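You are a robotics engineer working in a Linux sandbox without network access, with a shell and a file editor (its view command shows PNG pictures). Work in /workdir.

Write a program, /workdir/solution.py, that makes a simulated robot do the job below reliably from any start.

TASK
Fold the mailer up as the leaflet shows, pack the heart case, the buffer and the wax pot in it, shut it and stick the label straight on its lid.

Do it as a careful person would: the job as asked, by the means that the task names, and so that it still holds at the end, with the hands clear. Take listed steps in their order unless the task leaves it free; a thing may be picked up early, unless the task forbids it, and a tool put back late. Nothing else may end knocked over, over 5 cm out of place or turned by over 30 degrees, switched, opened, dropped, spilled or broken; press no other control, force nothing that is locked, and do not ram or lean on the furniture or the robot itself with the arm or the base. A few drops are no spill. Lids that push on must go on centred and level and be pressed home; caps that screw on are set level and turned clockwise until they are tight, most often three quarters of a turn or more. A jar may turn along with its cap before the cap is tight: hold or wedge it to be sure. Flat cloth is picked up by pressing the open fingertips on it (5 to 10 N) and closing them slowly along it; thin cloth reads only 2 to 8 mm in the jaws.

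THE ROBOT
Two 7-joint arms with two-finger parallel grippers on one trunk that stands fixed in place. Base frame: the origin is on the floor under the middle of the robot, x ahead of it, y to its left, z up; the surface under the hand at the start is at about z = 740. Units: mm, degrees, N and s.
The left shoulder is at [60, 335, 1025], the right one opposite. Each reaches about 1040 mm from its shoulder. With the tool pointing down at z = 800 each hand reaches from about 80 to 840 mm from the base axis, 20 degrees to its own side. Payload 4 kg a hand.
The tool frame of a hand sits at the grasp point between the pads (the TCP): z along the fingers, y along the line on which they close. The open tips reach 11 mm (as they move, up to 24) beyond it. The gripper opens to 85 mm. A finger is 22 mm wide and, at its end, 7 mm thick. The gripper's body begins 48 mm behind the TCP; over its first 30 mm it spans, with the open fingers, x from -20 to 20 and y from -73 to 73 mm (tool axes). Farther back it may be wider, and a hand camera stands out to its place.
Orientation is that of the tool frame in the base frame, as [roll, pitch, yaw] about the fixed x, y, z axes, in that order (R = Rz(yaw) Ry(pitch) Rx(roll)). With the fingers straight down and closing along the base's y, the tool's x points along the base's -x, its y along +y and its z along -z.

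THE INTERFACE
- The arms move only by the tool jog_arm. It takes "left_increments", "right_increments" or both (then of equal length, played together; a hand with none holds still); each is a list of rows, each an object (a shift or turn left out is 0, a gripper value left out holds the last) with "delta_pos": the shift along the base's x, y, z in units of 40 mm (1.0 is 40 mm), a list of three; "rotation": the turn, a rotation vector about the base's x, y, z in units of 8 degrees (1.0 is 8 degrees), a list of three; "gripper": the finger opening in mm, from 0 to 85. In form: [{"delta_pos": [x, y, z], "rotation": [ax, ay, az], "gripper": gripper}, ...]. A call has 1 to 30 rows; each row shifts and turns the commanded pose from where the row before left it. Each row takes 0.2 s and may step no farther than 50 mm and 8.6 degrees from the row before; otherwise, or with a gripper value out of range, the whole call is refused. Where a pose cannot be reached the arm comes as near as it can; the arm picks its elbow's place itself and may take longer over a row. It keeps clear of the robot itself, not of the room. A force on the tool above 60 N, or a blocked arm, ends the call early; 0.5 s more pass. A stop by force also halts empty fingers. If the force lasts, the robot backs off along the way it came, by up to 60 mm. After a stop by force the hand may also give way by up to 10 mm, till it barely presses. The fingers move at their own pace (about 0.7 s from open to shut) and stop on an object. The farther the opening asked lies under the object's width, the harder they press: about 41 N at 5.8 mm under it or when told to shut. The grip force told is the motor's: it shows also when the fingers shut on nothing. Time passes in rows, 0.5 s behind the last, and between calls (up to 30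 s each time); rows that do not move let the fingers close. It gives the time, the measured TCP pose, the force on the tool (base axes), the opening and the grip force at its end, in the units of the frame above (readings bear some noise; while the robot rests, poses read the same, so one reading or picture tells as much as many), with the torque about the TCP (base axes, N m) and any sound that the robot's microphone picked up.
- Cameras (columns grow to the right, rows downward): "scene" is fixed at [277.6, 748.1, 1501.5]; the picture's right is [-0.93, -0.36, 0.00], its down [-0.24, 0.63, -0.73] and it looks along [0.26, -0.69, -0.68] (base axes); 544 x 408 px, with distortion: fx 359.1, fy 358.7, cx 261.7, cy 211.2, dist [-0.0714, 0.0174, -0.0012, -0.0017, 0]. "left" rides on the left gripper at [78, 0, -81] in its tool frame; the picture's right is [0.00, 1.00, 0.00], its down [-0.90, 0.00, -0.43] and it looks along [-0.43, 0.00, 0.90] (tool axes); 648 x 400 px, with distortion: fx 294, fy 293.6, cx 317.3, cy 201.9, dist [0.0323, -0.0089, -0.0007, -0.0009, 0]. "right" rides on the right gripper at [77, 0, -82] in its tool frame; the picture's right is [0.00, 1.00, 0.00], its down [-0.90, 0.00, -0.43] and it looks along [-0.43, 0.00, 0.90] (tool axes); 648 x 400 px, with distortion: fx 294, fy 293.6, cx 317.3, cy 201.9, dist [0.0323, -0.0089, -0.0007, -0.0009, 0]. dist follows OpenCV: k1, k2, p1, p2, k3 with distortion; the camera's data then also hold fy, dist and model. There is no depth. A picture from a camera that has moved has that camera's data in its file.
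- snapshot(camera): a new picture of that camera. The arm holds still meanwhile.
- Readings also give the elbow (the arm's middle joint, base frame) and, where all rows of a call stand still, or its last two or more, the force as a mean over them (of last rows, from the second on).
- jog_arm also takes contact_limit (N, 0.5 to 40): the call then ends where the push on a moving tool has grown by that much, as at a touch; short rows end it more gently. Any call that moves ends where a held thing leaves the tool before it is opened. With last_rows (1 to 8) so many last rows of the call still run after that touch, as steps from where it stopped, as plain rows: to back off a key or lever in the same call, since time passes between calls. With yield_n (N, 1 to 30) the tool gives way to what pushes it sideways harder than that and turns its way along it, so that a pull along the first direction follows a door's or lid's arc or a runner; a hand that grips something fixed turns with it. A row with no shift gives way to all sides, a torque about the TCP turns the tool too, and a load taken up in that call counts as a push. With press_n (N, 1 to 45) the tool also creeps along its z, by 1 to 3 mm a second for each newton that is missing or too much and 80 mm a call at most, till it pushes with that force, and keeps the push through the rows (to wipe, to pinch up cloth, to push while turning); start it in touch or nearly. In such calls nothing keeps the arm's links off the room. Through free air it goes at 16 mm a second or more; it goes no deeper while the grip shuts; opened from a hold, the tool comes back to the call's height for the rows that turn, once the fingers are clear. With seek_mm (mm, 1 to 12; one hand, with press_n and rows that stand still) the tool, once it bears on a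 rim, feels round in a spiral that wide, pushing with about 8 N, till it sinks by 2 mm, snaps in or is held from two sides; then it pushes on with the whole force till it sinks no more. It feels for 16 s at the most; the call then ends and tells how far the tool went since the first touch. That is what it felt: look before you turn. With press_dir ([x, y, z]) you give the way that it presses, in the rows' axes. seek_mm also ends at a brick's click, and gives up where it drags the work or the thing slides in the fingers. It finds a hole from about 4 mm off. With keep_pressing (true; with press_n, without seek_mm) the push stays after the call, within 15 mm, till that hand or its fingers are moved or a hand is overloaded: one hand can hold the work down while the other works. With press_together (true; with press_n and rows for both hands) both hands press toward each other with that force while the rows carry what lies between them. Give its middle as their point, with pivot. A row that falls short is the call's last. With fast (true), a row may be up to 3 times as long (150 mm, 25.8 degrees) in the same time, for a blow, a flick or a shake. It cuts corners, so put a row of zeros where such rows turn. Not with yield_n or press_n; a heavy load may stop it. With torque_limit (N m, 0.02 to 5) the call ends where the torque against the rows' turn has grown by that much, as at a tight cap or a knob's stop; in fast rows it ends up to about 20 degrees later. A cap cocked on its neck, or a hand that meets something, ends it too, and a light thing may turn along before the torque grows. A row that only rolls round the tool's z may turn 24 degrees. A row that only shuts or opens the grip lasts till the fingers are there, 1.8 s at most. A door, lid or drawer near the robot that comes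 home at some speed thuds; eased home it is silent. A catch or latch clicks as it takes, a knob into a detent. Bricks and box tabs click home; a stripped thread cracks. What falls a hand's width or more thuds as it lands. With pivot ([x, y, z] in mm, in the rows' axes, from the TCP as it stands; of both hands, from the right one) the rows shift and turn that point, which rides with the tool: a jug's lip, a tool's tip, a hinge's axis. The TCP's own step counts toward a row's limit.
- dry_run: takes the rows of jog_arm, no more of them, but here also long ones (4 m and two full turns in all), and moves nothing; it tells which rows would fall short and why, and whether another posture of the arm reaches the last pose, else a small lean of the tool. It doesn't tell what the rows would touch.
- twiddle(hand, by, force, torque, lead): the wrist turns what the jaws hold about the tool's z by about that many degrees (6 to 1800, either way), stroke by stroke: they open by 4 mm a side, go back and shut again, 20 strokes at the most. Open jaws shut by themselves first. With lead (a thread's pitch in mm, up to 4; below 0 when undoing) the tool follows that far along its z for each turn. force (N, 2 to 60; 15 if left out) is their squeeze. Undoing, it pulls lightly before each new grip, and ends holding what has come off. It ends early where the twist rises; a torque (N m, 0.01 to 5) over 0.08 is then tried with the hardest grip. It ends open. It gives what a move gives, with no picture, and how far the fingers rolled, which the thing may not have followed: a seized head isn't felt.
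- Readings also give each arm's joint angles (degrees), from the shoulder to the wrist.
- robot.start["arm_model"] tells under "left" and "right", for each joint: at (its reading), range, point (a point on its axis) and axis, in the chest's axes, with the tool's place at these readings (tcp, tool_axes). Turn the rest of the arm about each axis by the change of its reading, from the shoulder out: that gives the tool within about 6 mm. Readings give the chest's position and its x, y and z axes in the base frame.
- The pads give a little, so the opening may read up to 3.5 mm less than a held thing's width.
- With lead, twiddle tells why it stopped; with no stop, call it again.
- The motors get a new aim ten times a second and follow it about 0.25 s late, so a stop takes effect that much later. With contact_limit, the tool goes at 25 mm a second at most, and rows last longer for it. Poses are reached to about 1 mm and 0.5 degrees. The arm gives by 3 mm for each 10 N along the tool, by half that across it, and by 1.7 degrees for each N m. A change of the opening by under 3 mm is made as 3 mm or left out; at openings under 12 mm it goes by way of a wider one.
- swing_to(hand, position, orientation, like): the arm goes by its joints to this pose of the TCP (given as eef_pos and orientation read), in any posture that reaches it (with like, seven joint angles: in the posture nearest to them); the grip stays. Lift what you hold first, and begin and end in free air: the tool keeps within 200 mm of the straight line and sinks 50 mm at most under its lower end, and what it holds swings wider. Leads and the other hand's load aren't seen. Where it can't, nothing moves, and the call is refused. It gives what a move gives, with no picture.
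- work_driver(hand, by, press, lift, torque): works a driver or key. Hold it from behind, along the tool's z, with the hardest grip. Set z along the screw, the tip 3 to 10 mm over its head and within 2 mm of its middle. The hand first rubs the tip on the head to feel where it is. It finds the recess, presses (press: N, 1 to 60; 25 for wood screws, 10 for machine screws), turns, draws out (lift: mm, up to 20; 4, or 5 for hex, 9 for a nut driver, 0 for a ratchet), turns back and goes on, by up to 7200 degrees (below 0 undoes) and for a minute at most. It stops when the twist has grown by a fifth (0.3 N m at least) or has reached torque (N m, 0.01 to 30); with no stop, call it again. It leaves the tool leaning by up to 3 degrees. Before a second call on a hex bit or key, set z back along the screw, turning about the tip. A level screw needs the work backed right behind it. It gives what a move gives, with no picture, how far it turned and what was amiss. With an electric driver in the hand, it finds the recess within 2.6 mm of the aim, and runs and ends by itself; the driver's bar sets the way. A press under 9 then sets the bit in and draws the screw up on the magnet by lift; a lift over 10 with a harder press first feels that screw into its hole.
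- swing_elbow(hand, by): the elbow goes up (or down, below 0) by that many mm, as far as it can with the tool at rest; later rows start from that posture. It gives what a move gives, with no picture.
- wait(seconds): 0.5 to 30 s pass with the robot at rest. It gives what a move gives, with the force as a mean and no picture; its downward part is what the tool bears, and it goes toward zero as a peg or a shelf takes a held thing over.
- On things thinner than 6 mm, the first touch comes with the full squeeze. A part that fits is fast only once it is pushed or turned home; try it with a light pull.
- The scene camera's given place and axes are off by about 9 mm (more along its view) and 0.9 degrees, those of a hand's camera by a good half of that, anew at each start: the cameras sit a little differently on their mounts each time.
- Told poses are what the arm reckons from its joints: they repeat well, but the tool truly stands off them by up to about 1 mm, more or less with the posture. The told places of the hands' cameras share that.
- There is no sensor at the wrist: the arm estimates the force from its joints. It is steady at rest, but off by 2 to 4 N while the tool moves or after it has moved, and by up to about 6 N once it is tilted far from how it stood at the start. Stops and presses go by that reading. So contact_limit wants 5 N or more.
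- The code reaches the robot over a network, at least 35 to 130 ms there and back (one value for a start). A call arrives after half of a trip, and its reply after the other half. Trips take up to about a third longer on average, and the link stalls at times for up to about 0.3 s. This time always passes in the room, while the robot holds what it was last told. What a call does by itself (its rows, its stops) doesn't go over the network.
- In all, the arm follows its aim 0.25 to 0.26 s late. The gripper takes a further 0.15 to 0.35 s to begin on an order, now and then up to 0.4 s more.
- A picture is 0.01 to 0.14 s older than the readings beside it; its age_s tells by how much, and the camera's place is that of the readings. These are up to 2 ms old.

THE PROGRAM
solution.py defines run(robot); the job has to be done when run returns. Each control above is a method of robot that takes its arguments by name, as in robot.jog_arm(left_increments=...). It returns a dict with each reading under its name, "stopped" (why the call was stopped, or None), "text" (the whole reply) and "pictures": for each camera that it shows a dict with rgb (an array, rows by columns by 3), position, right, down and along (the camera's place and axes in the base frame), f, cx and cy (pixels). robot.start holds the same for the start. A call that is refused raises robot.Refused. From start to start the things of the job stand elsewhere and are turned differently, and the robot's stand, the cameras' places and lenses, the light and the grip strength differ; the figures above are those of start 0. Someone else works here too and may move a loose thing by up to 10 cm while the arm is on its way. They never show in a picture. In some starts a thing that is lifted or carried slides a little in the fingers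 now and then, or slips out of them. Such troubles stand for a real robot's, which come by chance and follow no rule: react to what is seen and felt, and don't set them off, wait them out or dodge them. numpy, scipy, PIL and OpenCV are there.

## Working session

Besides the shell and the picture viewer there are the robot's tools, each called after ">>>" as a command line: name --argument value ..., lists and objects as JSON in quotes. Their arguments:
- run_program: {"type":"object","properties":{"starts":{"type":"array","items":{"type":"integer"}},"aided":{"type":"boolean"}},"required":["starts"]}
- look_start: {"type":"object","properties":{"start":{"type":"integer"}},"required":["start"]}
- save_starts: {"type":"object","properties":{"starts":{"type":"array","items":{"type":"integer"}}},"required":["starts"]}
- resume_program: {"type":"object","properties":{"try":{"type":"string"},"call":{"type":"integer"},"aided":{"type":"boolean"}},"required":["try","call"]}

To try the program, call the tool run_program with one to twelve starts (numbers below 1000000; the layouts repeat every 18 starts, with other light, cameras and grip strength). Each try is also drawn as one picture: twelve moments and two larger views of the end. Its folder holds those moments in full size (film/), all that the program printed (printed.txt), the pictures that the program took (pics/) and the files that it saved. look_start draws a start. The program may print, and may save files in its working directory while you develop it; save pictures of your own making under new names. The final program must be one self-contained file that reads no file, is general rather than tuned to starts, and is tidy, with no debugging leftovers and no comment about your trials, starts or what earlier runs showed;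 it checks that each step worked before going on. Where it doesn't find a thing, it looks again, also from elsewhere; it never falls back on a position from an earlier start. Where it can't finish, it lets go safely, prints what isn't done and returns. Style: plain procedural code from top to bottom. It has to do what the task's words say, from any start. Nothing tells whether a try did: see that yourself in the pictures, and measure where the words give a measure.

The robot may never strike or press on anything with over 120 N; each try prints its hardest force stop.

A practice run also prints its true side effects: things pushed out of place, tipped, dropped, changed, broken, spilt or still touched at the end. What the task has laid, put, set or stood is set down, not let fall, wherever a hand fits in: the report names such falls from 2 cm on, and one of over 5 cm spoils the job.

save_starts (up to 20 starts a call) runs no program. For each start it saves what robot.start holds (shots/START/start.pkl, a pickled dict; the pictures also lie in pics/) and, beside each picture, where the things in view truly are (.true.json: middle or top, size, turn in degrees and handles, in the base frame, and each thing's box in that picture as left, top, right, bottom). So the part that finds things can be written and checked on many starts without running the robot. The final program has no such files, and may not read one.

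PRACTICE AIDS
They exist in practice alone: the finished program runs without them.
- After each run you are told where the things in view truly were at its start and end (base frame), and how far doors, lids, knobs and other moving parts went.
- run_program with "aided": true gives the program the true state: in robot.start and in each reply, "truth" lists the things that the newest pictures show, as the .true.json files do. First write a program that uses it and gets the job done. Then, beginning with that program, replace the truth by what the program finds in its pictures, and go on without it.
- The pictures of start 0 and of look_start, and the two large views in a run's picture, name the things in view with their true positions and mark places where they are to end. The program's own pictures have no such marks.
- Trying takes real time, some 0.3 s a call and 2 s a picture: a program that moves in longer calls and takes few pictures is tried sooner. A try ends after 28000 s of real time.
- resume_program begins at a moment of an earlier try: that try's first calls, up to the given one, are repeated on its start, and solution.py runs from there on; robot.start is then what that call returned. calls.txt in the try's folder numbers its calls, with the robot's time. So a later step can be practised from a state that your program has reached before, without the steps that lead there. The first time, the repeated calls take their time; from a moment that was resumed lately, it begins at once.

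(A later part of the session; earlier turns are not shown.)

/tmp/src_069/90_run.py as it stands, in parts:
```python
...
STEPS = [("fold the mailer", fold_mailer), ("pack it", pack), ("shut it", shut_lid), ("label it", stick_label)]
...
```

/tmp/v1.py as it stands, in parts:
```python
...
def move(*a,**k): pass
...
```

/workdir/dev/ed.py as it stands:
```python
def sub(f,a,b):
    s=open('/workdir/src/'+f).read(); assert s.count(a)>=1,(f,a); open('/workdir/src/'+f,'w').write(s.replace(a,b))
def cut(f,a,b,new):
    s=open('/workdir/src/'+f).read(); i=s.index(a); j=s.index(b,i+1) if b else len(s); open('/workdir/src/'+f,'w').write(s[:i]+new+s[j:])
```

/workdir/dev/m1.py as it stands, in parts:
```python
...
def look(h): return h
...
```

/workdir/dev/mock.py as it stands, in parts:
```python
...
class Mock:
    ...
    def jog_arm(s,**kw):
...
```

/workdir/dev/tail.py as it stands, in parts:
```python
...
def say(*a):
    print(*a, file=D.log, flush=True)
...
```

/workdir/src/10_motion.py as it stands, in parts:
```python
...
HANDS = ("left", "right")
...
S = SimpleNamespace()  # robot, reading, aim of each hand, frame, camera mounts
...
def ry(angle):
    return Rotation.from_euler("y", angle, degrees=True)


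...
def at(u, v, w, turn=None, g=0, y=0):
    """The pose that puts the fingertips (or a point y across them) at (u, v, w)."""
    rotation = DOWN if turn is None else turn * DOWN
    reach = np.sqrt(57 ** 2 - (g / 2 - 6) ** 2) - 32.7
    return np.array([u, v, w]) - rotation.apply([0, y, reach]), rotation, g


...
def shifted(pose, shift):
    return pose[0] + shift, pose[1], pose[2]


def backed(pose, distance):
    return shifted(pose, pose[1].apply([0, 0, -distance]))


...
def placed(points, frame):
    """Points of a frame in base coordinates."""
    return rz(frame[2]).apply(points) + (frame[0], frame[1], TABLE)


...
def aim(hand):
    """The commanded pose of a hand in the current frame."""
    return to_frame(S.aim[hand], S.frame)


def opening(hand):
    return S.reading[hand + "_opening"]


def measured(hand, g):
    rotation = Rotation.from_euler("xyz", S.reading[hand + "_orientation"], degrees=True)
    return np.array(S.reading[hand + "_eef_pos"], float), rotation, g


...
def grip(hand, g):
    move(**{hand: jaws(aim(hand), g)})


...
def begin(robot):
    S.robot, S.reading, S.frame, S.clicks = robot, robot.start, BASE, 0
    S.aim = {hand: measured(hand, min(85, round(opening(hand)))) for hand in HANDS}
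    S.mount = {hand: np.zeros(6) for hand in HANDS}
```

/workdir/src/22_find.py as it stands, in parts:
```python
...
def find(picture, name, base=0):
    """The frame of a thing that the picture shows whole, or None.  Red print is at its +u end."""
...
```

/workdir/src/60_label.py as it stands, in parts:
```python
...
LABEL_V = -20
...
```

```bash
cd /workdir && cat src/35_plan.py src/40_pack.py src/50_shut.py src/60_label.py src/90_run.py
```

```text
# ---------------------------------------------------------------- making room

# Rectangles (u0, u1, v0, v1) in the mailer's frame.
FLAT = [(-60, 60, -253, 253), (-134, 134, -150, 150), (134, 249, -153, 153), (249, 317, -82, 82)]
SLIDING = FLAT[:1] + [(-62, 134, -150, 150)] + FLAT[2:]
RIGHT_HAND_LOW = [(-190, 125, -300, 0), (0, 150, -250, 0), (-110, 50, -440, 0)]
LEFT_HAND_LOW = [(35, 90, 0, 250)]
TOO_NEAR_TO_GRIP = [(-170, 185, -277, 277)]
FEEDER = np.array([(u, v, 0) for u in np.linspace(-46, 94, 8) for v in np.linspace(-58, 58, 7)])
THINGS = ("heart case", "buffer", "wax pot")
RADIUS = {"heart case": 50, "wax pot": 25, "buffer": 40}


def gap_to(points, zones, frame):
    """How far base points (x, y) lie outside the rectangles of a frame."""
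    dx, dy = np.moveaxis(np.subtract(points, frame[:2]), -1, 0)
    u, v = dx * cos(frame[2]) + dy * sin(frame[2]), dy * cos(frame[2]) - dx * sin(frame[2])
    return np.min([np.max([u0 - u, u - u1, v0 - v, v - v1], axis=0) for u0, u1, v0, v1 in zones], axis=0)


def gap_to_slide(points, place):
    """How far base points stay from the blank while it is slid to a place."""
    return np.min([gap_to(points, SLIDING, frame) for frame in np.linspace(S.frame, place, 5)[1:]], axis=0)


def reach_margin(hand, poses, frame):
    """By how much the wrist stays within the arm's reach at these poses."""
    wrists = placed([backed(pose, 310)[0] for pose in poses], frame)
    distance = np.linalg.norm(wrists - SHOULDER[hand], axis=1)
    return min(distance.min() - 243, 735 - distance.max())


def room(name, points, place=None):
    """The margin by which a thing at these points can be gripped and is clear of the folding."""
    distance = np.linalg.norm(np.subtract(points, SHOULDER["left"][:2]), axis=-1)
    margins = [690 - distance, distance - 290, gap_to(points, TOO_NEAR_TO_GRIP, place or S.frame)]
    margins += [np.linalg.norm(np.subtract(points, S.where[other][:2]), axis=-1) - 92
                for other in THINGS if other != name and other in S.where]
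    if place:
        margins += [gap_to_slide(points, place) - RADIUS[name] - 5, gap_to(points, LEFT_HAND_LOW, place) - RADIUS[name]]
    return np.min(margins, axis=0)


def choose_place():
    """Where to fold the mailer: within both arms' reach, and clear of the label feeder.

    The blank goes no nearer to the leaflet behind it, and only a little towards the table's edge.
    """
    left = [back_grip(0, 17, 36, 86), ear_pose(1, -1, 0, 22), vee_pose(0, 55, 44, 30), wing_pose(1, 178), wall_pose(1, 0, 0, 53, 0)]
    right = [ear_pose(-1, -1, 0, 22), wing_pose(-1, 178), wall_pose(-1, 0, 0, 53, 0)]
    feeder = placed(FEEDER, S.where["label"])[:, :2]
    x0, y0, _ = S.frame
    farthest = placed(TUCK, S.frame)[:, 0].max()

    def cost(place):
        reach = min(reach_margin("left", left, place), reach_margin("right", right, place))
        clear = min(gap_to(feeder, RIGHT_HAND_LOW, place).min(), gap_to_slide(feeder, place).min())
        beyond = placed(TUCK, place)[:, 0].max() - farthest
        lacks = np.maximum(0, [22 - reach, 10 - clear, beyond - 5])
        wishes = np.maximum(0, [45 - reach, 30 - clear, abs(place[2] - 3) * 2])
        in_the_way = sum(room(name, S.where[name][:2], place) < 0 for name in THINGS)
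        return 20 * lacks.sum() + wishes.sum() + 25 * in_the_way + 0.3 * np.hypot(place[0] - x0, place[1] - y0)

    return min(((x0 + dx, y, angle) for dx in range(-45, 16, 15) for y in range(-100, 161, 13)
                for angle in (-4, 0, 4, 8, 12)), key=cost)


def free_spot(name, place):
    """The nearest spot with room for a thing and a straight way to it, and what it lacks of that."""
    start = np.array(S.where[name][:2])
    spots = start + np.mgrid[-240:241:12, -120:281:12].reshape(2, -1).T
    ways = np.linspace(start, spots, 7)
    others = [S.where[other][:2] for other in THINGS if other != name and other in S.where]
    to_things = np.min([np.linalg.norm(ways - other, axis=2) for other in others] + [np.full(ways.shape[:2], 999)], axis=0)
    to_card = gap_to(ways, FLAT if place else [(-60, 60, -100, 100)], S.frame)
    to_clutter = KDTree(S.clutter).query(ways)[0]
    lacks = [12 - room(name, spots, place), min(S.near_edge, start[0]) - spots[:, 0], 65 - to_clutter[-1]]
    lacks += [min(wanted, gaps[0, 0]) - gaps.min(axis=0)
              for wanted, gaps in [(85, to_things), (RADIUS[name], to_card), (RADIUS[name], to_clutter)]]
    lack = np.maximum(0, lacks).sum(axis=0)
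    best = np.argmin(10 * lack + np.linalg.norm(spots - start, axis=1))
    return spots[best], lack[best]


def polar(point, side=1):
    """The distance and the bearing of a base point from a shoulder."""
    dx, dy = np.subtract(point[:2], SHOULDER[HAND[side]][:2])
    return np.hypot(dx, dy), np.degrees(np.arctan2(dy, dx))


def over(point, w, turn, g=0):
    """A pose over a base point, with a turn about the base's axes."""
    return to_frame(to_base(at(*point[:2], w, turn, g), BASE), S.frame)


def reaching(point, w, g=0, side=1, roll=90):
    """A hand over a base point; it leans towards its shoulder if the point lies far away."""
    distance, bearing = polar(point, side)
    return over(point, w, rz(bearing) * ry(-np.interp(distance, [350, 800], [0, 35])) * rz(roll * side), g)


def look_closely(name, side=1, roll=90):
    """Bring a hand over a thing and find it anew, until it lies where it was expected."""
    for _ in range(4):
        expected = S.where[name]
        move(**{HAND[side]: backed(reaching(expected, SOLID[name][:, 2].max(), 85, side, roll), 130)})
        S.where[name] = find(look(HAND[side]), name) or seek(side, name)
        if np.linalg.norm(np.subtract(S.where[name], expected)[:2]) < 25:
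            return
    raise Trouble(f"the {name} does not lie still")


def draw_aside(name, place=None):
    """Press the shut fingers on a thing and draw it over the table to where it has room."""
    height = SOLID[name][:, 2].max()
    start, (spot, _) = S.where[name], free_spot(name, place)
    move(left=[reaching(start, height + 25), reaching(start, height + 8)], hold=1)
    move(left=[reaching(start, height - 5), reaching(spot, height - 5), reaching(spot, height + 8)], step=12)
    S.where[name] = (*spot, start[2])
    look_closely(name)


def clear_table(place):
    """Draw aside the things that are in the way, the easiest one first."""
    for _ in range(6):
        spots = {name: free_spot(name, place) for name in THINGS if room(name, S.where[name][:2], place) < 0}
        cramped = [name for name in spots if np.linalg.norm(spots[name][0] - S.where[name][:2]) > 10]
        if not cramped:
            return
        name = min(cramped, key=lambda name: spots[name][1])
        look_closely(name)
        draw_aside(name, place)


def fold_mailer():
    for _ in range(4):
        survey()
        S.near_edge = S.frame[0] - 90
        place = choose_place()
        clear_table(place)
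        if raise_front_wall():
            return fold_walls(place)
    raise Trouble("the front wall does not stand up")


# ---------------------------------------------------------------- packing

# width in the fingers, angle of the hand to the thing, tilt of the hand as it grips
GRIP = {"heart case": (56, 0, 6), "buffer": (70, 90, 0), "wax pot": (50, None, 19)}
# the hand's lean to the right, which keeps it off the side walls, and the way of its fingertips into the box
STOW = {"heart case": (-20, [(-5, -35, 108), (4, -47, 75), (4, -47, 18.5)]),
        "buffer": (15, [(-26, 25, 105), (-26, 29, 70), (-26, 29, 16)]),
        "wax pot": (10, [(0, 25, 115), (20, 28, 90), (27, 28, 14.5)])}
LANE = 265  # things are carried along this v, round the upright lid
WING_LANE = 70  # the wings come down beyond this v
PARKED = at(-20, -250, 200, lean(30, 0, 20, -1), 14)


def grip_angle(name):
    """The angle, in the mailer's frame, at which the left hand grips a thing."""
    distance, bearing = polar(S.where[name])
    least = bearing + 15
    if name == "wax pot":
        return least + np.interp(distance, [380, 480], [80, 10]) - S.frame[2]
    return least + (S.where[name][2] + GRIP[name][1] - least) % 180 - S.frame[2]


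def holds(name):
    return abs(opening("left") - GRIP[name][0]) < 3


def grip_pose(name, w, g):
    """The left hand over a thing, in the attitude to grip it."""
    width, _, tilt = GRIP[name]
    u, v, _ = local((*S.where[name][:2], TABLE), S.frame)
    return jaws(at(u, v, w + 11 * sin(tilt), rz(grip_angle(name)) * ry(-tilt), width), g)


def pick_up(name):
    """Grip a thing on the table; False if it has gone from under the hand."""
    width = GRIP[name][0]
    wide = min(85, width + 22)
    look_closely(name)
    if room(name, S.where[name][:2]) < -15:
        draw_aside(name)
    move(left=grip_pose(name, 70, wide))
    expected, S.where[name] = grip_pose(name, 70, wide), find(look("left"), name) or S.where[name]
    shift, turn = difference(expected, grip_pose(name, 70, wide))
    if np.linalg.norm(shift) > 15 or np.linalg.norm(turn) > 15:
        return False
    move(left=[grip_pose(name, 30, wide), grip_pose(name, 5, wide)], step=25)
    if held_up("left") < 3.5:
        grip("left", width - 6)
        if holds(name):
            return True
        grip("left", wide)
    move(left=grip_pose(name, 70, wide))
    return False


def carry(name, path, step=45):
    move(left=[jaws(pose, GRIP[name][0] - 6) for pose in path], step=step, loaded=True)
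    if not holds(name):
        raise Trouble(f"the {name} has slipped out")


def stow(name):
    """Carry the gripped thing low round the upright lid and set it down in the box.

    If the way is blocked, the thing is put back where it lay.  False if it was not set down in the box.
    """
    width, _, tilt = GRIP[name]
    slant, way = STOW[name]
    level = ry(-tilt)
    gripped = aim("left")
    lifted = shifted(gripped, (0, 0, 28))
    aside = shifted(lifted, (0, max(0, LANE - lifted[0][1]), 0))
    halfway = at(aside[0][0] / 2, (aside[0][1] + LANE) / 2, 38, rz(grip_angle(name) / 2) * level, width)
    low = [lifted, aside, halfway, at(-15, LANE, 42, level, width)]
    high = [at(-15, 200, 118, level, width), at(-15, 0, 118, level, width)]
    down = [at(*point, rx(slant) * level, width) for point in way]
    done = [gripped]
    try:
        for path in (low, high):
            carry(name, path)
            done += path
        if not refit("left", [BOX], [LID_UP], tolerance=2.5):
            seek_box(-1, [LID_UP])
            raise Trouble("the box has been moved")
        carry(name, down[:-1])
        done += down[:-1]
        carry(name, down[-1:], 15)
    except Trouble:
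        if holds(name):
            carry(name, [shifted(aim("left"), (0, 0, 15))] + done[::-1])
            grip("left", width + 14)
        else:
            S.where[name] = (*S.aim["left"][0][:2], 0)
        move(left=shifted(aim("left"), (0, 0, 145 - aim("left")[0][2])))
        return False
    grip("left", width + 5)
    move(left=[jaws(pose, width + 5) for pose in down[1::-1] + high[1:]], step=30)
    return True


def packed():
    """The things that show in the box, each with the points (u, v) of its top."""
    move(left=at(8, 0, 135, ry(-7), 85))
    refit("left", [BOX], [LID_UP], tolerance=1.5)
    picture = look("left")
    grid = np.mgrid[-52:56, -86:87, 19:20].reshape(3, -1).T
    pixels = project(picture, placed(grid, S.frame)).reshape(108, 173, 2)
    tops = {}
    for name in THINGS:
        patches = cv2.connectedComponents(sample(np.uint8(colour_masks(picture, name)[-1]), pixels))[1].ravel()
        sizes = np.bincount(patches, minlength=2)[1:]
        if sizes.max() > 700:
            tops[name] = grid[patches == sizes.argmax() + 1, :2]
    return tops


def steady_pose(w):
    """One finger on top of the right wall."""
    return at(-15, -96, w, lean(35, 0, 0, -1), 14, 7)


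def steady_box(others):
    move(right=steady_pose(115))
    refit("right", [BOX], others, tolerance=4)
    move(right=steady_pose(82))
    move(right=steady_pose(63), step=6)


def draw_off_wall(top):
    """While the box is held, press on a thing and draw it off the side wall where a wing has to pass."""
    u, v = np.mean([top.min(axis=0), top.max(axis=0)], axis=0)
    end = v - np.sign(v) * (abs(top[:, 1]).max() - WING_LANE + 5)
    turn = rx(20 * np.sign(v)) * ry(-np.interp(u, [-10, 30], [0, 20]))
    move(left=[at(u - 10, v / 2, 110, turn), at(u, v, 60, turn), at(u, v, 29, turn)])
    steady_box([LID_UP])
    move(left=[at(u, v, 16, turn), at(u, end, 16, turn), at(u, end, 29, turn)], step=6)
    move([at(u, end, 60, turn), at(u - 10, end / 2, 110, turn)], [steady_pose(115), PARKED])


def over_box():
    u, v, _ = aim("left")[0]
    return u < 45 and v < 170


def pack():
    high = at(-30, 200, 320, rz(140), 85)
    move([backed(aim("left"), 30), high], [backed(aim("right"), 30), PARKED])
    swing("left", at(-30, LANE, 320, rz(90), 85), [0, 15, -20, 90, 5, 75, 80])
    for name in THINGS:
        for _ in range(6):
            if over_box() or aim("left")[0][2] > 300:
                move(left=at(-15, LANE, 140, rz(80), 85))
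            if pick_up(name) and (stow(name) or over_box() and name in packed()):
                break
        else:
            raise Trouble(f"the {name} could not be packed")
        del S.where[name]
    for _ in range(4):
        tops = packed()
        if len(tops) < len(THINGS):
            raise Trouble(f"the box does not show the {' or the '.join(set(THINGS) - set(tops))}")
        top = max(tops.values(), key=lambda points: abs(points[:, 1]).max())
        if abs(top[:, 1]).max() <= WING_LANE:
            return
        draw_off_wall(top)
    raise Trouble("the things leave no room for the wings")


# ---------------------------------------------------------------- shutting the lid

HINGE = np.array([59, 0, 76.35])
LID = 114


def corner_pose(side, g=0, out=0):
    """The fingers on a top corner of the upright lid."""
    return at(59, side * (58 + out * 0.707), 173 + out * 0.707, lean(45, 0, 270 if side > 0 else 90, side), g)


def wing_pose(side, angle, out=0):
    gap = 11 * abs(cos(angle)) + 3 * sin(angle) + CARD / 2 + out
    return at(59 - 45 * sin(angle) + gap * cos(angle), side * (87 + 45 * cos(angle) + gap * sin(angle)), 136,
              lean(65, -angle / 15, 180 * (side > 0), side))


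def fold_wing(side):
    hand, slant = HAND[side], lean(65, 0, 180 * (side > 0), side)
    move(**{hand: [at(20, side * 195, 150, slant), at(90, side * 190, 140, slant), wing_pose(side, 0, 12)]})
    move(**{hand: [wing_pose(side, a) for a in (10, 30, 50, 70, 90, 110, 130, 145, 160, 170, 178)]}, step=14)
    pause(4)
    move(**{hand: [wing_pose(side, a, 4) for a in (150, 120, 90)] + [at(0, side * 160, 150, slant)]}, step=30)


def take_corner(side):
    hand = HAND[side]
    move(**{hand: [corner_pose(side, 36, 90), corner_pose(side, 36)]})
    grip(hand, 0)


def fold_wings():
    """Each wing is folded flat against the lid while the other hand holds the lid."""
    ready = at(-50, 170, 180, lean(40, 0, 180))
    move([at(-40, 120, 170, lean(20, 0, 90)), ready], at(-20, -170, 210, lean(30, 0, 45, -1), 36))
    swing("left", ready, [-9, 32, -10, 111, -48, 50, 36])
    take_corner(-1)
    fold_wing(1)
    move(left=at(10, 170, 220, lean(55, 0, 225), 36))
    take_corner(1)
    grip("right", 30)
    move(right=[corner_pose(-1, 30, 90), at(10, -190, 200, lean(55, 0, 45, -1))])
    fold_wing(-1)


def tuck_grip(angle, g=0, out=0):
    pose = at(59, 58 + out * sin(70), HINGE[2] + LID + 50 + out * cos(70), lean(70, 0, 270), g)
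    return turned(turned(pose, HINGE + (0, 0, LID), ry(-angle)), HINGE, ry(angle / 20))


def vee_pose(lid, tuck, g=None, out=0):
    """One finger on the tuck flap and the other behind the lid, at these two fold angles."""
    angle = lid + tuck
    gap = CARD / 2 + out + 7 * max(0, cos(angle))
    u = 59 - LID * sin(lid) - 36 * sin(angle) + gap * cos(angle)
    w = HINGE[2] + LID * cos(lid) + 36 * cos(angle) + gap * sin(angle)
    if g is None:
        g = 59 - (w - HINGE[2]) * sin(lid) / cos(lid) + CARD / 2 / cos(lid) - u
    return at(u, 0, w, rz(90), g, g / 2)


def lid_pose(angle, radius, g, tilt=0):
    """The rear finger on the lid, this far from its hinge."""
    return at(59 - radius * sin(angle) + CARD / 2 * cos(angle), 0, HINGE[2] + radius * cos(angle) + CARD / 2 * sin(angle),
              ry(-tilt) * rz(90), g, -g / 2)


def crease_tuck_flap():
    steady_box([WINGS_IN])
    grip("left", 24)
    move(left=[corner_pose(1, 24, 60), tuck_grip(0, 30, 50), tuck_grip(0, 30)])
    grip("left", 0)
    move(left=[tuck_grip(a) for a in (16, 32, 48, 64, 80, 94)], hold=10)
    move(left=[tuck_grip(a) for a in (80, 66, 52)])
    grip("left", 24)
    move(left=[tuck_grip(52, 24, 55), at(0, 110, 270, lean(35, 0, 150), 40), at(10, 20, 270, lean(8, 0, 95), 44), vee_pose(0, 55, 44, 30)])


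def tuck_in():
    """Bring the lid down with the flap bent under it, so that the flap enters behind the front wall."""
    way = [(0, 60, 44), (5, 75, 44), (9, 90, 42), (14, 100), (25, 105), (37, 111), (46, 116)]
    move(left=[vee_pose(*stage) for stage in way], step=14)
    move(left=[turned(vee_pose(46, 116), HINGE, ry(-a)) for a in (7, 14, 20)])
    for stage in [(68, 74, 48, 15), (74, 78, 52, 8)]:
        move(left=lid_pose(*stage), step=10)
    move(left=[lid_pose(80, 82, 52), lid_pose(86, 85, 50)], step=6)


def press_lid_home():
    for angle in (96, 102):
        move(left=lid_pose(angle, 85, 50), step=5)
        pause(3)
        if held_up("left") < 85 * sin(angle - 90):
            move(left=lid_pose(76, 85, 50), step=10)
            return
    raise Trouble("the lid does not go down")


def lid_is_shut():
    """From the right, a raised lid would hide the table beyond the left wall."""
    move(left=at(20, 150, 200, lean(30, 0, 150), 85))
    move(right=[steady_pose(110), at(-10, -120, 190, lean(15, 0, 20, -1), 85)])
    if not refit("right", [BOX], [CUT_EDGE]):
        return False
    picture = look("right")
    beyond = placed([(u, 112, TOP) for u in range(-55, 0, 5)], S.frame)
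    return is_card(sample(picture["rgb"], project(picture, beyond)[None])).mean() < 0.3


def shut_lid():
    fold_wings()
    crease_tuck_flap()
    tuck_in()
    press_lid_home()
    if not lid_is_shut():
        raise Trouble("the lid has not stayed shut")


# ---------------------------------------------------------------- the label

LABEL_V = -20


def label_grip(angle, u, v, w, swivel, g=0, out=0):
    """The fingers on the label's front left corner, which is bent up about (u, w) by this angle.

    The label's middle line is at v.  The swivel takes the wrist out to the right.
    """
    radius = 13 + 11 * abs(sin(swivel))
    turn = ry(angle) * rz(swivel) * ry(-90) * rz(-90)
    return backed(at(u - radius * cos(angle), v + 34 + 8 * sin(max(0, swivel)), w + radius * sin(angle), turn, g), out)


def choose_swivel(feeder):
    """The least swivel with which the wrist is not too near the shoulder."""
    def margin(swivel):
        return min(reach_margin("right", [label_grip(28, -15.2, 0, 75, swivel, 32, 40)], feeder),
                   reach_margin("right", [label_grip(48, -13.2, LABEL_V, TOP, swivel, 12, 55)], S.frame))
    return max(range(-30, 61, 5), key=lambda swivel: min(margin(swivel), 32) - abs(swivel) / 100)


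def peel_label(swivel):
    """Take the label's overhanging edge, bend it up and peel the label off the feeder."""
    def pose(angle, u=-15.2, w=75, g=0):
        return to_frame(to_base(label_grip(angle, u, 0, w, swivel, g), S.where["label"]), S.frame)

    ahead = rz(S.where["label"][2] - S.frame[2])
    before = shifted(pose(28, g=32), ahead.apply([-40, 0, 8]))
    above = shifted(pose(50, g=32), ahead.apply([-70, 0, 80]))
    move(right=[above, before])
    move(right=pose(28, g=32), step=15)
    grip("right", 0)
    move(right=pose(68), turn=6, loaded=True)
    arc = [pose(68, 15.1 - 30.3 * cos(a), 75 + 30.3 * sin(a)) for a in (15, 30, 45, 60)]
    move(right=arc + [pose(68, 15, 130), pose(60, 15, 200)], step=8, loaded=True)


def lay_label(swivel):
    """Roll the label down on the lid from its far edge, and let go once the left hand holds it."""
    def pose(angle, u, w, g=0, out=0):
        return label_grip(angle, u, LABEL_V, w, swivel, g, out)

    press = lean(45, -10, 180)
    move([at(10, 90, 130, press), at(10, 71, 92, press)], [pose(58, 20, 200), pose(55, 23, 150)], loaded=True)
    move(left=at(10, 76, 73, press), step=8)
    way = [(55, 23, 132), (55, 10, 122), (55, -1, 110), (53, -8, 98), (50, -12, 87), (48, -13.2, 80), (48, -13.2, TOP)]
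    move(right=[pose(*stage) for stage in way], step=8)
    move(left=[at(10, 71, 92, press), at(34, 8, 92, press), at(34, 14, 73, press)], step=15)
    move(right=pose(48, -13.2, TOP, 12, 4), hold=2)
    move(right=pose(48, -13.2, TOP, 12, 22), step=4)
    move(right=pose(48, -13.2, TOP, 12, 57), step=10)
    move(left=[at(34, 8, 92, press), at(10, 71, 92, press), at(10, 76, 73, press)], step=15)


def smooth_label():
    turn = ry(-15) * lean(10, 0, 0, -1)
    move(right=[at(-20, -30, 130, turn), at(2, LABEL_V, 90, turn)])
    spots = [(2, 0), (2, 33), (32, 33), (32, 0), (32, -33), (2, -33), (-28, 33), (-28, 0), (-28, -33)]
    for u, v in spots:
        above, down = at(u, LABEL_V + v, 87, turn), at(u, LABEL_V + v, TOP - 4, turn)
        move(right=[above, down, down, down, above], step=12)
    move(left=shifted(aim("left"), (0, 0, 30)), right=at(0, LABEL_V, 130, turn))
    move(left=at(20, 150, 200, lean(30, 0, 150), 85))


def stick_label():
    for _ in range(3):
        look_closely("label", -1, 45)
        swivel = choose_swivel(S.where["label"])
        peel_label(swivel)
        if opening("right") < 0.1 and find(look("left"), "label"):
            continue
        if not refit("left", [BOX], [CUT_EDGE], tolerance=7):
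            seek_box(1, [CUT_EDGE])
        lay_label(swivel)
        smooth_label()
        S.where["label"] = goal = (*placed((0, LABEL_V, 0), S.frame)[:2], S.frame[2])
        look_closely("label", -1, 10)
        dx, dy, angle = np.subtract(S.where["label"], goal)
        if np.hypot(dx, dy) < 10 and abs(angle) < 5:
            return
        if np.hypot(dx, dy) < 150:
            raise Trouble("the label has not come to lie straight on its place")
    raise Trouble("the label does not come off the feeder")


# ---------------------------------------------------------------- the job

STEPS = [("fold the mailer", fold_mailer), ("pack it", pack), ("shut it", shut_lid), ("label it", stick_label)]


def run(robot):
    begin(robot)
    for index, (_, step) in enumerate(STEPS):
        try:
            step()
        except (Trouble, robot.Refused) as trouble:
            print(f"Stopped, because {trouble}. Not done: {', '.join(name for name, _ in STEPS[index:])}.")
            return
    print("The mailer is folded, packed, shut and labelled.")
```

```bash
cd /workdir && cat dev/build.py dev/tail.py dev/t2.py dev/m1.py dev/mock.py dev/lg.sh dev/ed.py dev/vis.py; ls runs | tail -5
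```

```text
# build.py [body.py [mark.pkl]] -> solution.py ; no args = the final program
import sys,glob,pickle,base64
src=''.join(open(f).read() for f in sorted(glob.glob('/workdir/src/*.py')))
if len(sys.argv)>1:
    model=pickle.load(open('/workdir/shots/0/start.pkl','rb'))['arm_model']
    blob=base64.b64encode(open(sys.argv[2],'rb').read()).decode() if len(sys.argv)>2 else None
    kin=open('/workdir/dev/kin.py').read()
    src+=f"\n_k={{}}; exec({kin!r},_k); clearance=_k['clearance']\nMODEL={model!r}\nBLOB={blob!r}\n"+open('/workdir/dev/tail.py').read()+open(sys.argv[1]).read()
open('/workdir/solution.py','w').write(src)
# ================= development aids (not part of the final program)
import pickle, sys, time, base64
np.set_printoptions(suppress=True, linewidth=200)
D = SimpleNamespace(n=0, T={}, moved=[], was={}, seen=[], k=0, log=open('log.txt', 'w'))
def say(*a):
    print(*a, file=D.log, flush=True)
def note(r):
    for t in r.get('truth', []) or []:
        o = D.T.get(t['name'])
        if o and t['name'] in SOLID and (np.linalg.norm(np.subtract(o['centre'], t['centre'])) > 2.5 or abs(o['yaw'] - t['yaw']) > 2): D.moved.append(f"{t['name'][0]}{np.round(local(t['centre'], S.frame)).astype(int).tolist()}{t['yaw'] - S.frame[2]:.0f}/{t['tilt']}".replace(' ', ''))
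        D.T[t['name']] = t
    D.seen = [t['name'] for t in r.get('truth', []) or []]
def truth_frame(name='mailer'):
    t = D.T[name]; return (t['centre'][0], t['centre'][1], (t['yaw'] + 270) % 360 - 180)
def line(kind, who, r):
    s = f"#{D.n} t{r['time_s']:.0f} {who}:"
    for h in HANDS:
        g = r[h + '_opening']; R = Rotation.from_euler('xyz', r[h + '_orientation'], degrees=True)
        tip = local(np.array(r[h + '_eef_pos']) + R.apply([0, 0, np.sqrt(57**2 - (g / 2 - 6)**2) - 32.7]), S.frame)
        new = f" {h[0].upper()}{np.round(tip, 1).tolist()} g{g:.1f} F{np.round(rz(-S.frame[2]).apply(r[h + '_wrist_force'])).astype(int).tolist()}"
        now = np.r_[r[h + '_eef_pos'], g, np.array(r[h + '_wrist_force']) / 3]
        if np.abs(now - D.was.get(h, 0)).max() > 1: s += new; D.was[h] = now
    gp = clearance(MODEL, r); s = s.replace(', ', ',') + (' gap%.0f/%.0f' % gp) * int(min(gp) < 25)
    if 'mailer' in D.T:
        m = D.T['mailer']; short = lambda n: ''.join(w[0] for w in n.split()[1:]) if n != 'mailer lid' else 'lid'
        s += f" |{np.array(m['centre']).astype(int).tolist()}{m['yaw'] + 90:.0f}/{m.get('tilt')} ".replace(', ', ',') + ' '.join(f"{short(n)}={D.T[n]['now']:.0f}" for n in sorted(D.seen) if 'now' in D.T[n] and abs(D.T[n]['now'] - D.was.get(n, 0)) > 1.5)
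        D.was.update({n: D.T[n]['now'] for n in D.seen if 'now' in D.T[n] and abs(D.T[n]['now'] - D.was.get(n, 0)) > 1.5})
    say(s, *D.moved); D.moved = []
    say('   J', *[str(np.round(r[h + '_joint angles']).astype(int).tolist()).replace(' ', '') + str(np.round(r[h + '_elbow']).astype(int).tolist()).replace(' ', '') for h in HANDS])
    extra = [l for l in r['text'].split('\n') if l and 'joints allow' not in l and not l.startswith(('left_', 'right_', 'chest', 'time_s', 'stops so'))]
    if extra: say('   !!', ' | '.join(extra)[:300])
class Spy:
    def __init__(self, robot): self.robot = robot; self.start = robot.start; self.Refused = robot.Refused; note(robot.start)
    def __getattr__(self, name):
        def call(**kw):
            f = sys._getframe(1)
            while f.f_code.co_name in ('move', 'grip', 'pause', 'swing', 'look'): f = f.f_back
            r = getattr(self.robot, name)(**kw); D.n += 1; note(r)
            if name == 'snapshot':
                pic = dict(r['pictures'][kw['camera']]); pic['truth'] = r.get('truth'); pic['hand'] = kw['camera']; pic['who'] = f.f_code.co_name; pic['frame'] = S.frame; pic['mount'] = S.mount
                pic['reading'] = {k: v for k, v in S.reading.items() if k not in ('pictures', 'truth')}
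                pickle.dump(pic, open(f'pic{D.n:03d}.pkl', 'wb')); say(f'#{D.n} pic', kw['camera'], f.f_code.co_name)
            elif name != 'dry_run': line(name, f.f_code.co_name, r)
            return r
        return call
def mark(tag):
    d = {k: v for k, v in vars(S).items() if k not in ('robot', 'reading', 'aim')}
    d['aim'] = {h: (p, r.as_quat(), g) for h, (p, r, g) in S.aim.items()}
    pickle.dump((D.n, d), open(f'mark_{tag}.pkl', 'wb')); say('MARK', tag, D.n)
def restore(robot, blob):
    begin(robot)
    D.n, d = pickle.loads(base64.b64decode(blob)); vars(S).update(d)
    S.aim = {h: (p, Rotation.from_quat(q), g) for h, (p, q, g) in d['aim'].items()}
def marked(name):
    f=globals()[name]
    def g(*a,**k):
        D.k+=1; mark(f'{name}{D.k}'); return f(*a,**k)
    globals()[name]=g
    for i,(n,s) in enumerate(STEPS):
        if s is f: STEPS[i]=(n,g)
for _n in 'raise_front_wall draw_aside fold_walls raise_back_wall fold_side_wall change_sides pack pick_up shut_lid crease_tuck_flap stick_label lay_label'.split(): marked(_n)
def told(name):
    f=globals()[name]
    def g(*a,**k):
        r=f(*a,**k)
        if name=='fit_card': say('   fit',np.round(r[0],1),f'{r[2]:.2f}',truth_frame() if 'mailer' in D.T else '')
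        elif name=='find':
            t=D.T.get(a[1])
            if r or sys._getframe(1).f_code.co_name!='<genexpr>': say('   find',a[1],r and np.round(r,1),t and (t['centre'],t['yaw'],t['tilt']))
        elif name=='packed': say('   packed',r)
        else: say('  ',name,np.round(r,1))
        return r
    globals()[name]=g
for _n in 'packed fit_card find choose_place choose_swivel'.split(): told(_n)
_run=run
def run(robot):
    robot=Spy(robot)
    if BLOB: restore(robot,BLOB); rest()
    else: _run(robot)
# whole job on the kinematic mock with the true places
import sys,time; sys.path.insert(0,'/workdir/dev')
exec(open('/workdir/dev/vis.py').read())
import mock,io,contextlib,kin
from layouts import things
from multiprocessing import Pool
def truef(t,n): return (*t['centre'][:2],t['yaw']+(90 if n in('label','mailer') else 0))
def holds_card(h): return True
def holds(n): return True
def refit(*a,**k): return True
def packed():
    move(left=[at(-20, min(LANE, aim('left')[0][1]), 140, rz(40), 85), at(5, 0, 135, ry(-8), 85)]); return list(THINGS)
def look(h): return h
def trial(s):
    global find,search_blank,fit_card,clutter,free_spot,choose_place,choose_swivel
    T=things(s); W={n:truef(T[n],n) for n in [*SOLID,'mailer']}; notes=[]
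    find=lambda p,n,base=0: W[n] if not base else (*placed((0,LABEL_V,0),S.frame)[:2],S.frame[2])
    search_blank=lambda p: W['mailer']
    fit_card=lambda *a,**k: (W['mailer'],S.mount,1)
    ymax=max(W[n][1] for n in THINGS)+130
    clutter=lambda p: np.array([(x,ymax) for x in range(200,1000,10)])
    fs,cp,cs=ORIG
    def free_spot(n,place):
        p,lack=fs(n,place)
        if sys._getframe(1).f_code.co_name!='draw_aside': return p,lack
        notes.append(f'!{lack:.0f}'*int(lack>0)+f'{n[0]}{np.int32(W[n][:2]).tolist()}>{np.int32(p).tolist()}'.replace(' ','')); W[n]=(*p,W[n][2]); return p,lack
    def choose_place():
        t=time.time(); p=cp(); notes.append(f'{np.int32(W["mailer"]).tolist()}>{np.int32(p).tolist()}'.replace(' ','')); return p
    def choose_swivel(f):
        a=cs(f); notes.append(f'sw{a}'); return a
    M=mock.Mock(s,len(sys.argv)>2); out=io.StringIO()
    with contextlib.redirect_stdout(out): run(M)
    if len(sys.argv)>2: print("\n".join(l for l in out.getvalue().split("\n") if re.match(sys.argv[2],l)),flush=True); return s,notes,M.t,[]
    L=[l for l in out.getvalue().strip().split('\n') if not l.startswith(('The mailer','['))]
    for k,h in enumerate(HANDS):
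        fl=[w for w,st in M.hist if st[h][3][5]<-12]
        if fl: notes.append(f'flip{h[0]}@{fl[0]}')
    return s,notes,M.t,[l if l.startswith(('Stop','swing')) else l.split()[0]+' '+' '.join(w for w in l.split()[2:] if w.startswith(('ERR','gap'))).replace('gap','g')+('L' if 'ERR' in l.split(' r[')[0] else 'R' if 'ERR' in l else '') for l in L]
ORIG=free_spot,choose_place,choose_swivel
if __name__=='__main__':
    for s,notes,t,L in Pool(2).imap(trial,eval(sys.argv[1])): print(s,*notes,f't{t:.0f}','ok' if not L else f'\n    {len(L)}: '+'; '.join(L[:6]))
"""kinematic mock of the robot: min-norm IK with soft limit avoidance"""
import sys,pickle,numpy as np
sys.path.insert(0,'/workdir/dev')
from kin import *
ARM=pickle.load(open('/workdir/shots/0/start.pkl','rb'))['arm_model']
LO=np.array([r[0] for r in ARM['left']['range']]); HI=np.array([r[1] for r in ARM['left']['range']])
def ik(hand,p1,r1,q,it=25,push=0.0,pref=None):
    q=np.array(q,float)
    for i in range(it):
        pts,axs,p,R=fk(ARM[hand],q)
        e=np.r_[(p1-p)/300,(r1*Rot.from_matrix(R).inv()).as_rotvec()]
        if i>2 and np.linalg.norm(e)<3e-4: break
        J=np.vstack([np.cross(axs,p-pts).T/300,axs.T])
        W=np.ones(7)
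        for k in range(2):
            Jw=J*W; Ji=(Jw.T@np.linalg.inv(Jw@Jw.T+1e-4*np.eye(6)))*W[:,None]; dq=Ji@e
            W=np.where(((q>=HI-1e-6)&(dq>0))|((q<=LO+1e-6)&(dq<0)),0.02,W)
        if i<2:
            g=np.clip((LO+12-q),0,None)-np.clip(q-(HI-12),0,None)
            dq+=(np.eye(7)-Ji@J)@np.radians(g)*push
        if pref is not None and i<it-8: dq+=(np.eye(7)-Ji@J)@np.radians(np.array(pref)-q)*0.3
        dq*=min(1,0.3/(abs(dq).max()+1e-9)); q=np.clip(q+np.degrees(dq),LO,HI)
    return q,np.linalg.norm(e[:3])*300+np.degrees(np.linalg.norm(e[3:])),pts
class Mock:
    class Refused(Exception): pass
    def __init__(s,start=0,verbose=True):
        st=pickle.load(open(f'/workdir/shots/{start}/start.pkl','rb')); s.start=st; s.t=0; s.v=verbose; s.q={}; s.p={}; s.hist=[]; s.n=0
        for h in('left','right'):
            s.q[h]=np.array(st[h+'_joint angles']); s.p[h]=[np.array(st[h+'_eef_pos']),Rot.from_euler('xyz',st[h+'_orientation'],degrees=True),85.]
    def reply(s):
        r={'stopped':None,'text':'click, click','time_s':s.t}
        for h,(p,R,g) in s.p.items():
            r.update({h+'_eef_pos':p.tolist(),h+'_orientation':R.as_euler('xyz',degrees=True).tolist(),h+'_opening':max(g,3),h+'_joint angles':s.q[h],h+'_wrist_force':[0,0,0],h+'_finger_force':0})
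        return r
    def who(s):
        f=sys._getframe(2)
        while f.f_code.co_name in('move','grip','pause','swing','look'): f=f.f_back
        return f.f_code.co_name+':'+str(f.f_lineno)
    def jog_arm(s,**kw):
        n=len(next(iter(kw.values()))); err={'left':0,'right':0}; gp=[999,999]; who=s.who()
        for i in range(n):
            for h in('left','right'):
                if h+'_increments' not in kw: continue
                row={'delta_pos':[0,0,0],'rotation':[0,0,0],**kw[h+'_increments'][i]}; P=s.p[h]
                assert np.linalg.norm(row['delta_pos'])<=1.25 and np.linalg.norm(row['rotation'])*8<=8.6 and 0<=row['gripper']<=85,row
                s.p[h]=P=[P[0]+np.array(row['delta_pos'])*40,Rot.from_rotvec(np.array(row['rotation'])*8,degrees=True)*P[1],row['gripper']]
                s.q[h],e,pts=ik(h,P[0],P[1],s.q[h],push=0.5); err[h]=max(err[h],e)
            gp=np.minimum(gp,clearance(ARM,s.reply()))
            s.hist.append((who,{h:(*s.p[h],s.q[h].copy()) for h in s.p}))
        s.t+=n*0.2+0.6; s.n+=1
        bad=max(err.values())>1 or gp[0]<8 or gp[1]<15
        if s.v or bad: print(f'{who} t{s.t:.0f}',*[h[0]+str(np.round(s.q[h]).astype(int).tolist()).replace(' ','')+(f' ERR{err[h]:.0f}' if err[h]>1 else '') for h in s.q],'gap%.0f/%.0f'%tuple(gp))
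        return s.reply()
    def swing_to(s,hand,position,orientation,like):
        R=Rot.from_euler('xyz',orientation,degrees=True); s.p[hand]=[np.array(position),R,s.p[hand][2]]
        s.q[hand],e,_=ik(hand,np.array(position),R,like,it=60); s.t+=4
        if s.v or e>1: print('swing',hand,np.round(s.q[hand]).astype(int),f'{e:.1f}')
        return s.reply()
    def wait(s,seconds): s.t+=seconds; return s.reply()
#!/bin/bash
# lg.sh run from to [width]
awk -v a=$2 -v b=$3 '/^#/{n=substr($1,2)+0} n>=a&&n<=b&&!/^   J/' /workdir/runs/$1/log.txt | sed -E "s/ ?(left|right) joints allow[^]]*\] ?\|?//g" | grep -v -x "   !!" | cut -c1-${4:-230}
def sub(f,a,b):
    s=open('/workdir/src/'+f).read(); assert s.count(a)>=1,(f,a); open('/workdir/src/'+f,'w').write(s.replace(a,b))
def cut(f,a,b,new):
    s=open('/workdir/src/'+f).read(); i=s.index(a); j=s.index(b,i+1) if b else len(s); open('/workdir/src/'+f,'w').write(s[:i]+new+s[j:])
import glob,pickle,sys
for f in sorted(glob.glob('/workdir/src/*.py')): exec(open(f).read())
np.set_printoptions(suppress=True,linewidth=200,precision=2)
S.mount={h:np.zeros(6) for h in HANDS}
def pics(d): return [prepared(pickle.load(open(f,'rb'))) for f in sorted(glob.glob(f'/workdir/runs/{d}/pic*.pkl'))]
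def tf(p,name='mailer'):
    for t in p['truth']:
        if t['name']==name: return (t['centre'][0],t['centre'][1],(t['yaw']+270)%360-180)
def draw(p,solids,others,frame,k=2):
    im=cv2.resize(np.uint8(p['rgb']),None,fx=k,fy=k,interpolation=cv2.INTER_CUBIC)
    pts,n=outline(p,solids,list(others),frame)
    for x,y in (project(p,placed(pts,frame))+.5)*k-.5: cv2.circle(im,(int(x*16),int(y*16)),14,(255,0,0),-1,cv2.LINE_AA,4)
    return im[::-1,::-1]
def save(ims,cols,f='/tmp/a.png'):
    ims=list(ims); ims+=[ims[0]*0]*(-len(ims)%cols)
    cv2.imwrite(f,np.uint8(np.clip(np.vstack([np.hstack(ims[i:i+cols]) for i in range(0,len(ims),cols)]),0,255))[...,::-1])
069_start2
070_start1
070_start12
070_start3
070_start4
```

```bash
cd /workdir && cat > /tmp/e.py <<'EOF'
import sys; sys.path.insert(0,'/workdir/dev')
from ed import *
sub('60_label.py','find(look("left"), "label")','find(look("right"), "label")')
cut('90_run.py','def run(robot):',None,'''def let_go(hand):
    """Lower what a hand holds until it bears on something, open the fingers and draw them back."""
    try:
        if opening(hand) > aim(hand)[2] + 0.2:
            S.reading = S.robot.jog_arm(**{hand + "_increments": [{"delta_pos": [0, 0, -0.3]}] * 30}, contact_limit=6)
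            S.aim = {name: measured(name, S.aim[name][2]) for name in HANDS}
        grip(hand, min(85, opening(hand) + 14))
        clear = backed(aim(hand), 70)
        move(**{hand: [clear, shifted(clear, (0, 0, 60))]}, step=20)
    except (Trouble, S.robot.Refused) as trouble:
        print(f"The {hand} hand is not quite clear, because {trouble}.")


def run(robot):
    begin(robot)
    for index, (_, step) in enumerate(STEPS):
        try:
            step()
        except (Trouble, robot.Refused) as trouble:
            for hand in HANDS:
                let_go(hand)
            print(f"Stopped, because {trouble}. Not done: {', '.join(name for name, _ in STEPS[index:])}.")
            return
    print("The mailer is folded, packed, shut and labelled.")
''')
s=open('/workdir/dev/m1.py').read()
i=s.index('def packed():'); j=s.index('def look(h)')
s=s[:i]+'''CALLS=[0]
def packed():
    move(left=at(8, 0, 135, ry(-7), 85)); CALLS[0]+=1
    k=CALLS[0]%4
    return {'heart case':np.array([(-41,-75 if k==1 else -64),(49,-10)]),'buffer':np.array([(-45,-5),(-8,74 if k==2 else 60)]),'wax pot':np.array([(2,5),(52,74 if k==3 else 55)])}
def is_card(rgb): return np.zeros(3)
def sample(*a): return 0
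def project(*a): return np.zeros(3)
'''+s[j:]
s=s.replace("def look(h): return h","def look(h): return {'rgb':0}")
s=s.replace("find=lambda p,n,base=0: W[n] if not base else (*placed((0,LABEL_V,0),S.frame)[:2],S.frame[2])","find=lambda p,n,base=0: S.where[n] if n=='label' and n in getattr(S,'where',{}) else W[n]\n    S.where={}; CALLS[0]=0")
open('/workdir/dev/m1.py','w').write(s)
s=open('/workdir/dev/t2.py').read()
s=s.replace("say('   packed',r)","say('   packed',{n[0]:(p.min(0).tolist(),p.max(0).tolist()) for n,p in r.items()})")
open('/workdir/dev/t2.py','w').write(s)
EOF
python /tmp/e.py && time python dev/m1.py "range(18)"
```

```text
0 [517,-25,-16]>[517,-9,4] sw0 flipr@peel_label:32 t389 ok
1 [547,-30,-9]>[502,56,0] h[464,273]>[512,381] b[754,204]>[730,276] sw0 flipr@peel_label:32 t412 ok
2 [528,-87,-35]>[483,17,-4] w[576,238]>[696,238] sw-15 t400 ok
3 [551,-88,-8]>[506,-22,0] !3h[825,155]>[729,395] sw0 flipr@peel_label:32 t399 ok
4 [432,4,-2]>[432,4,0] b[780,267]>[732,267] sw-15 flipl@carry:57 t398 ok
5 [488,28,22]>[443,30,0] sw0 flipl@crease_front_wall:28 t390 ok
6 [562,-5,-8]>[517,30,4] w[479,242]>[479,326] sw0 flipr@peel_label:32 t395 ok
7 [548,-105,19]>[503,-35,4] b[800,144]>[692,192] w[762,273]>[726,297] sw0 t407 ok
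8 [560,-95,10]>[515,-9,4] sw0 t387 ok
9 [501,-23,-11]>[456,4,-4] sw-10 t386 ok
10 [537,-95,-8]>[492,-48,4] b[710,83]>[710,179] sw0 t401 ok
11 [575,139,4]>[530,121,8] !7b[457,309]>[457,429] sw0 t400 ok
12 [462,100,-25]>[432,108,0] sw25 flipl@carry:57 flipr@fold_ears:92 t392 ok
13 [501,104,-13]>[456,108,-4] h[423,348]>[423,444] sw15 flipr@fold_ears:92 t395 ok
14 [467,4,-34]>[437,108,4] w[527,344]>[527,404] !10h[407,350]>[383,422] !39b[324,171]>[324,351] b[324,351]>[360,399] sw35 flipl@carry:57 flipr@lay_label:46 t418 ok
15 [562,-40,1]>[517,-22,0] !3w[674,163]>[722,175] sw0 flipr@peel_label:32 t398 ok
16 [539,-30,17]>[524,17,4] b[605,214]>[725,250] sw0 flipr@peel_label:32 t397 ok
17 [481,145,-20]>[451,147,4] !0w[467,424]>[479,448] sw0 flipl@carry:57 t399 ok
real	0m55.629s
user	1m48.833s
sys	0m0.230s
```

```bash
cd /workdir && python dev/build.py dev/t2.py
```

```text
(no output)
```

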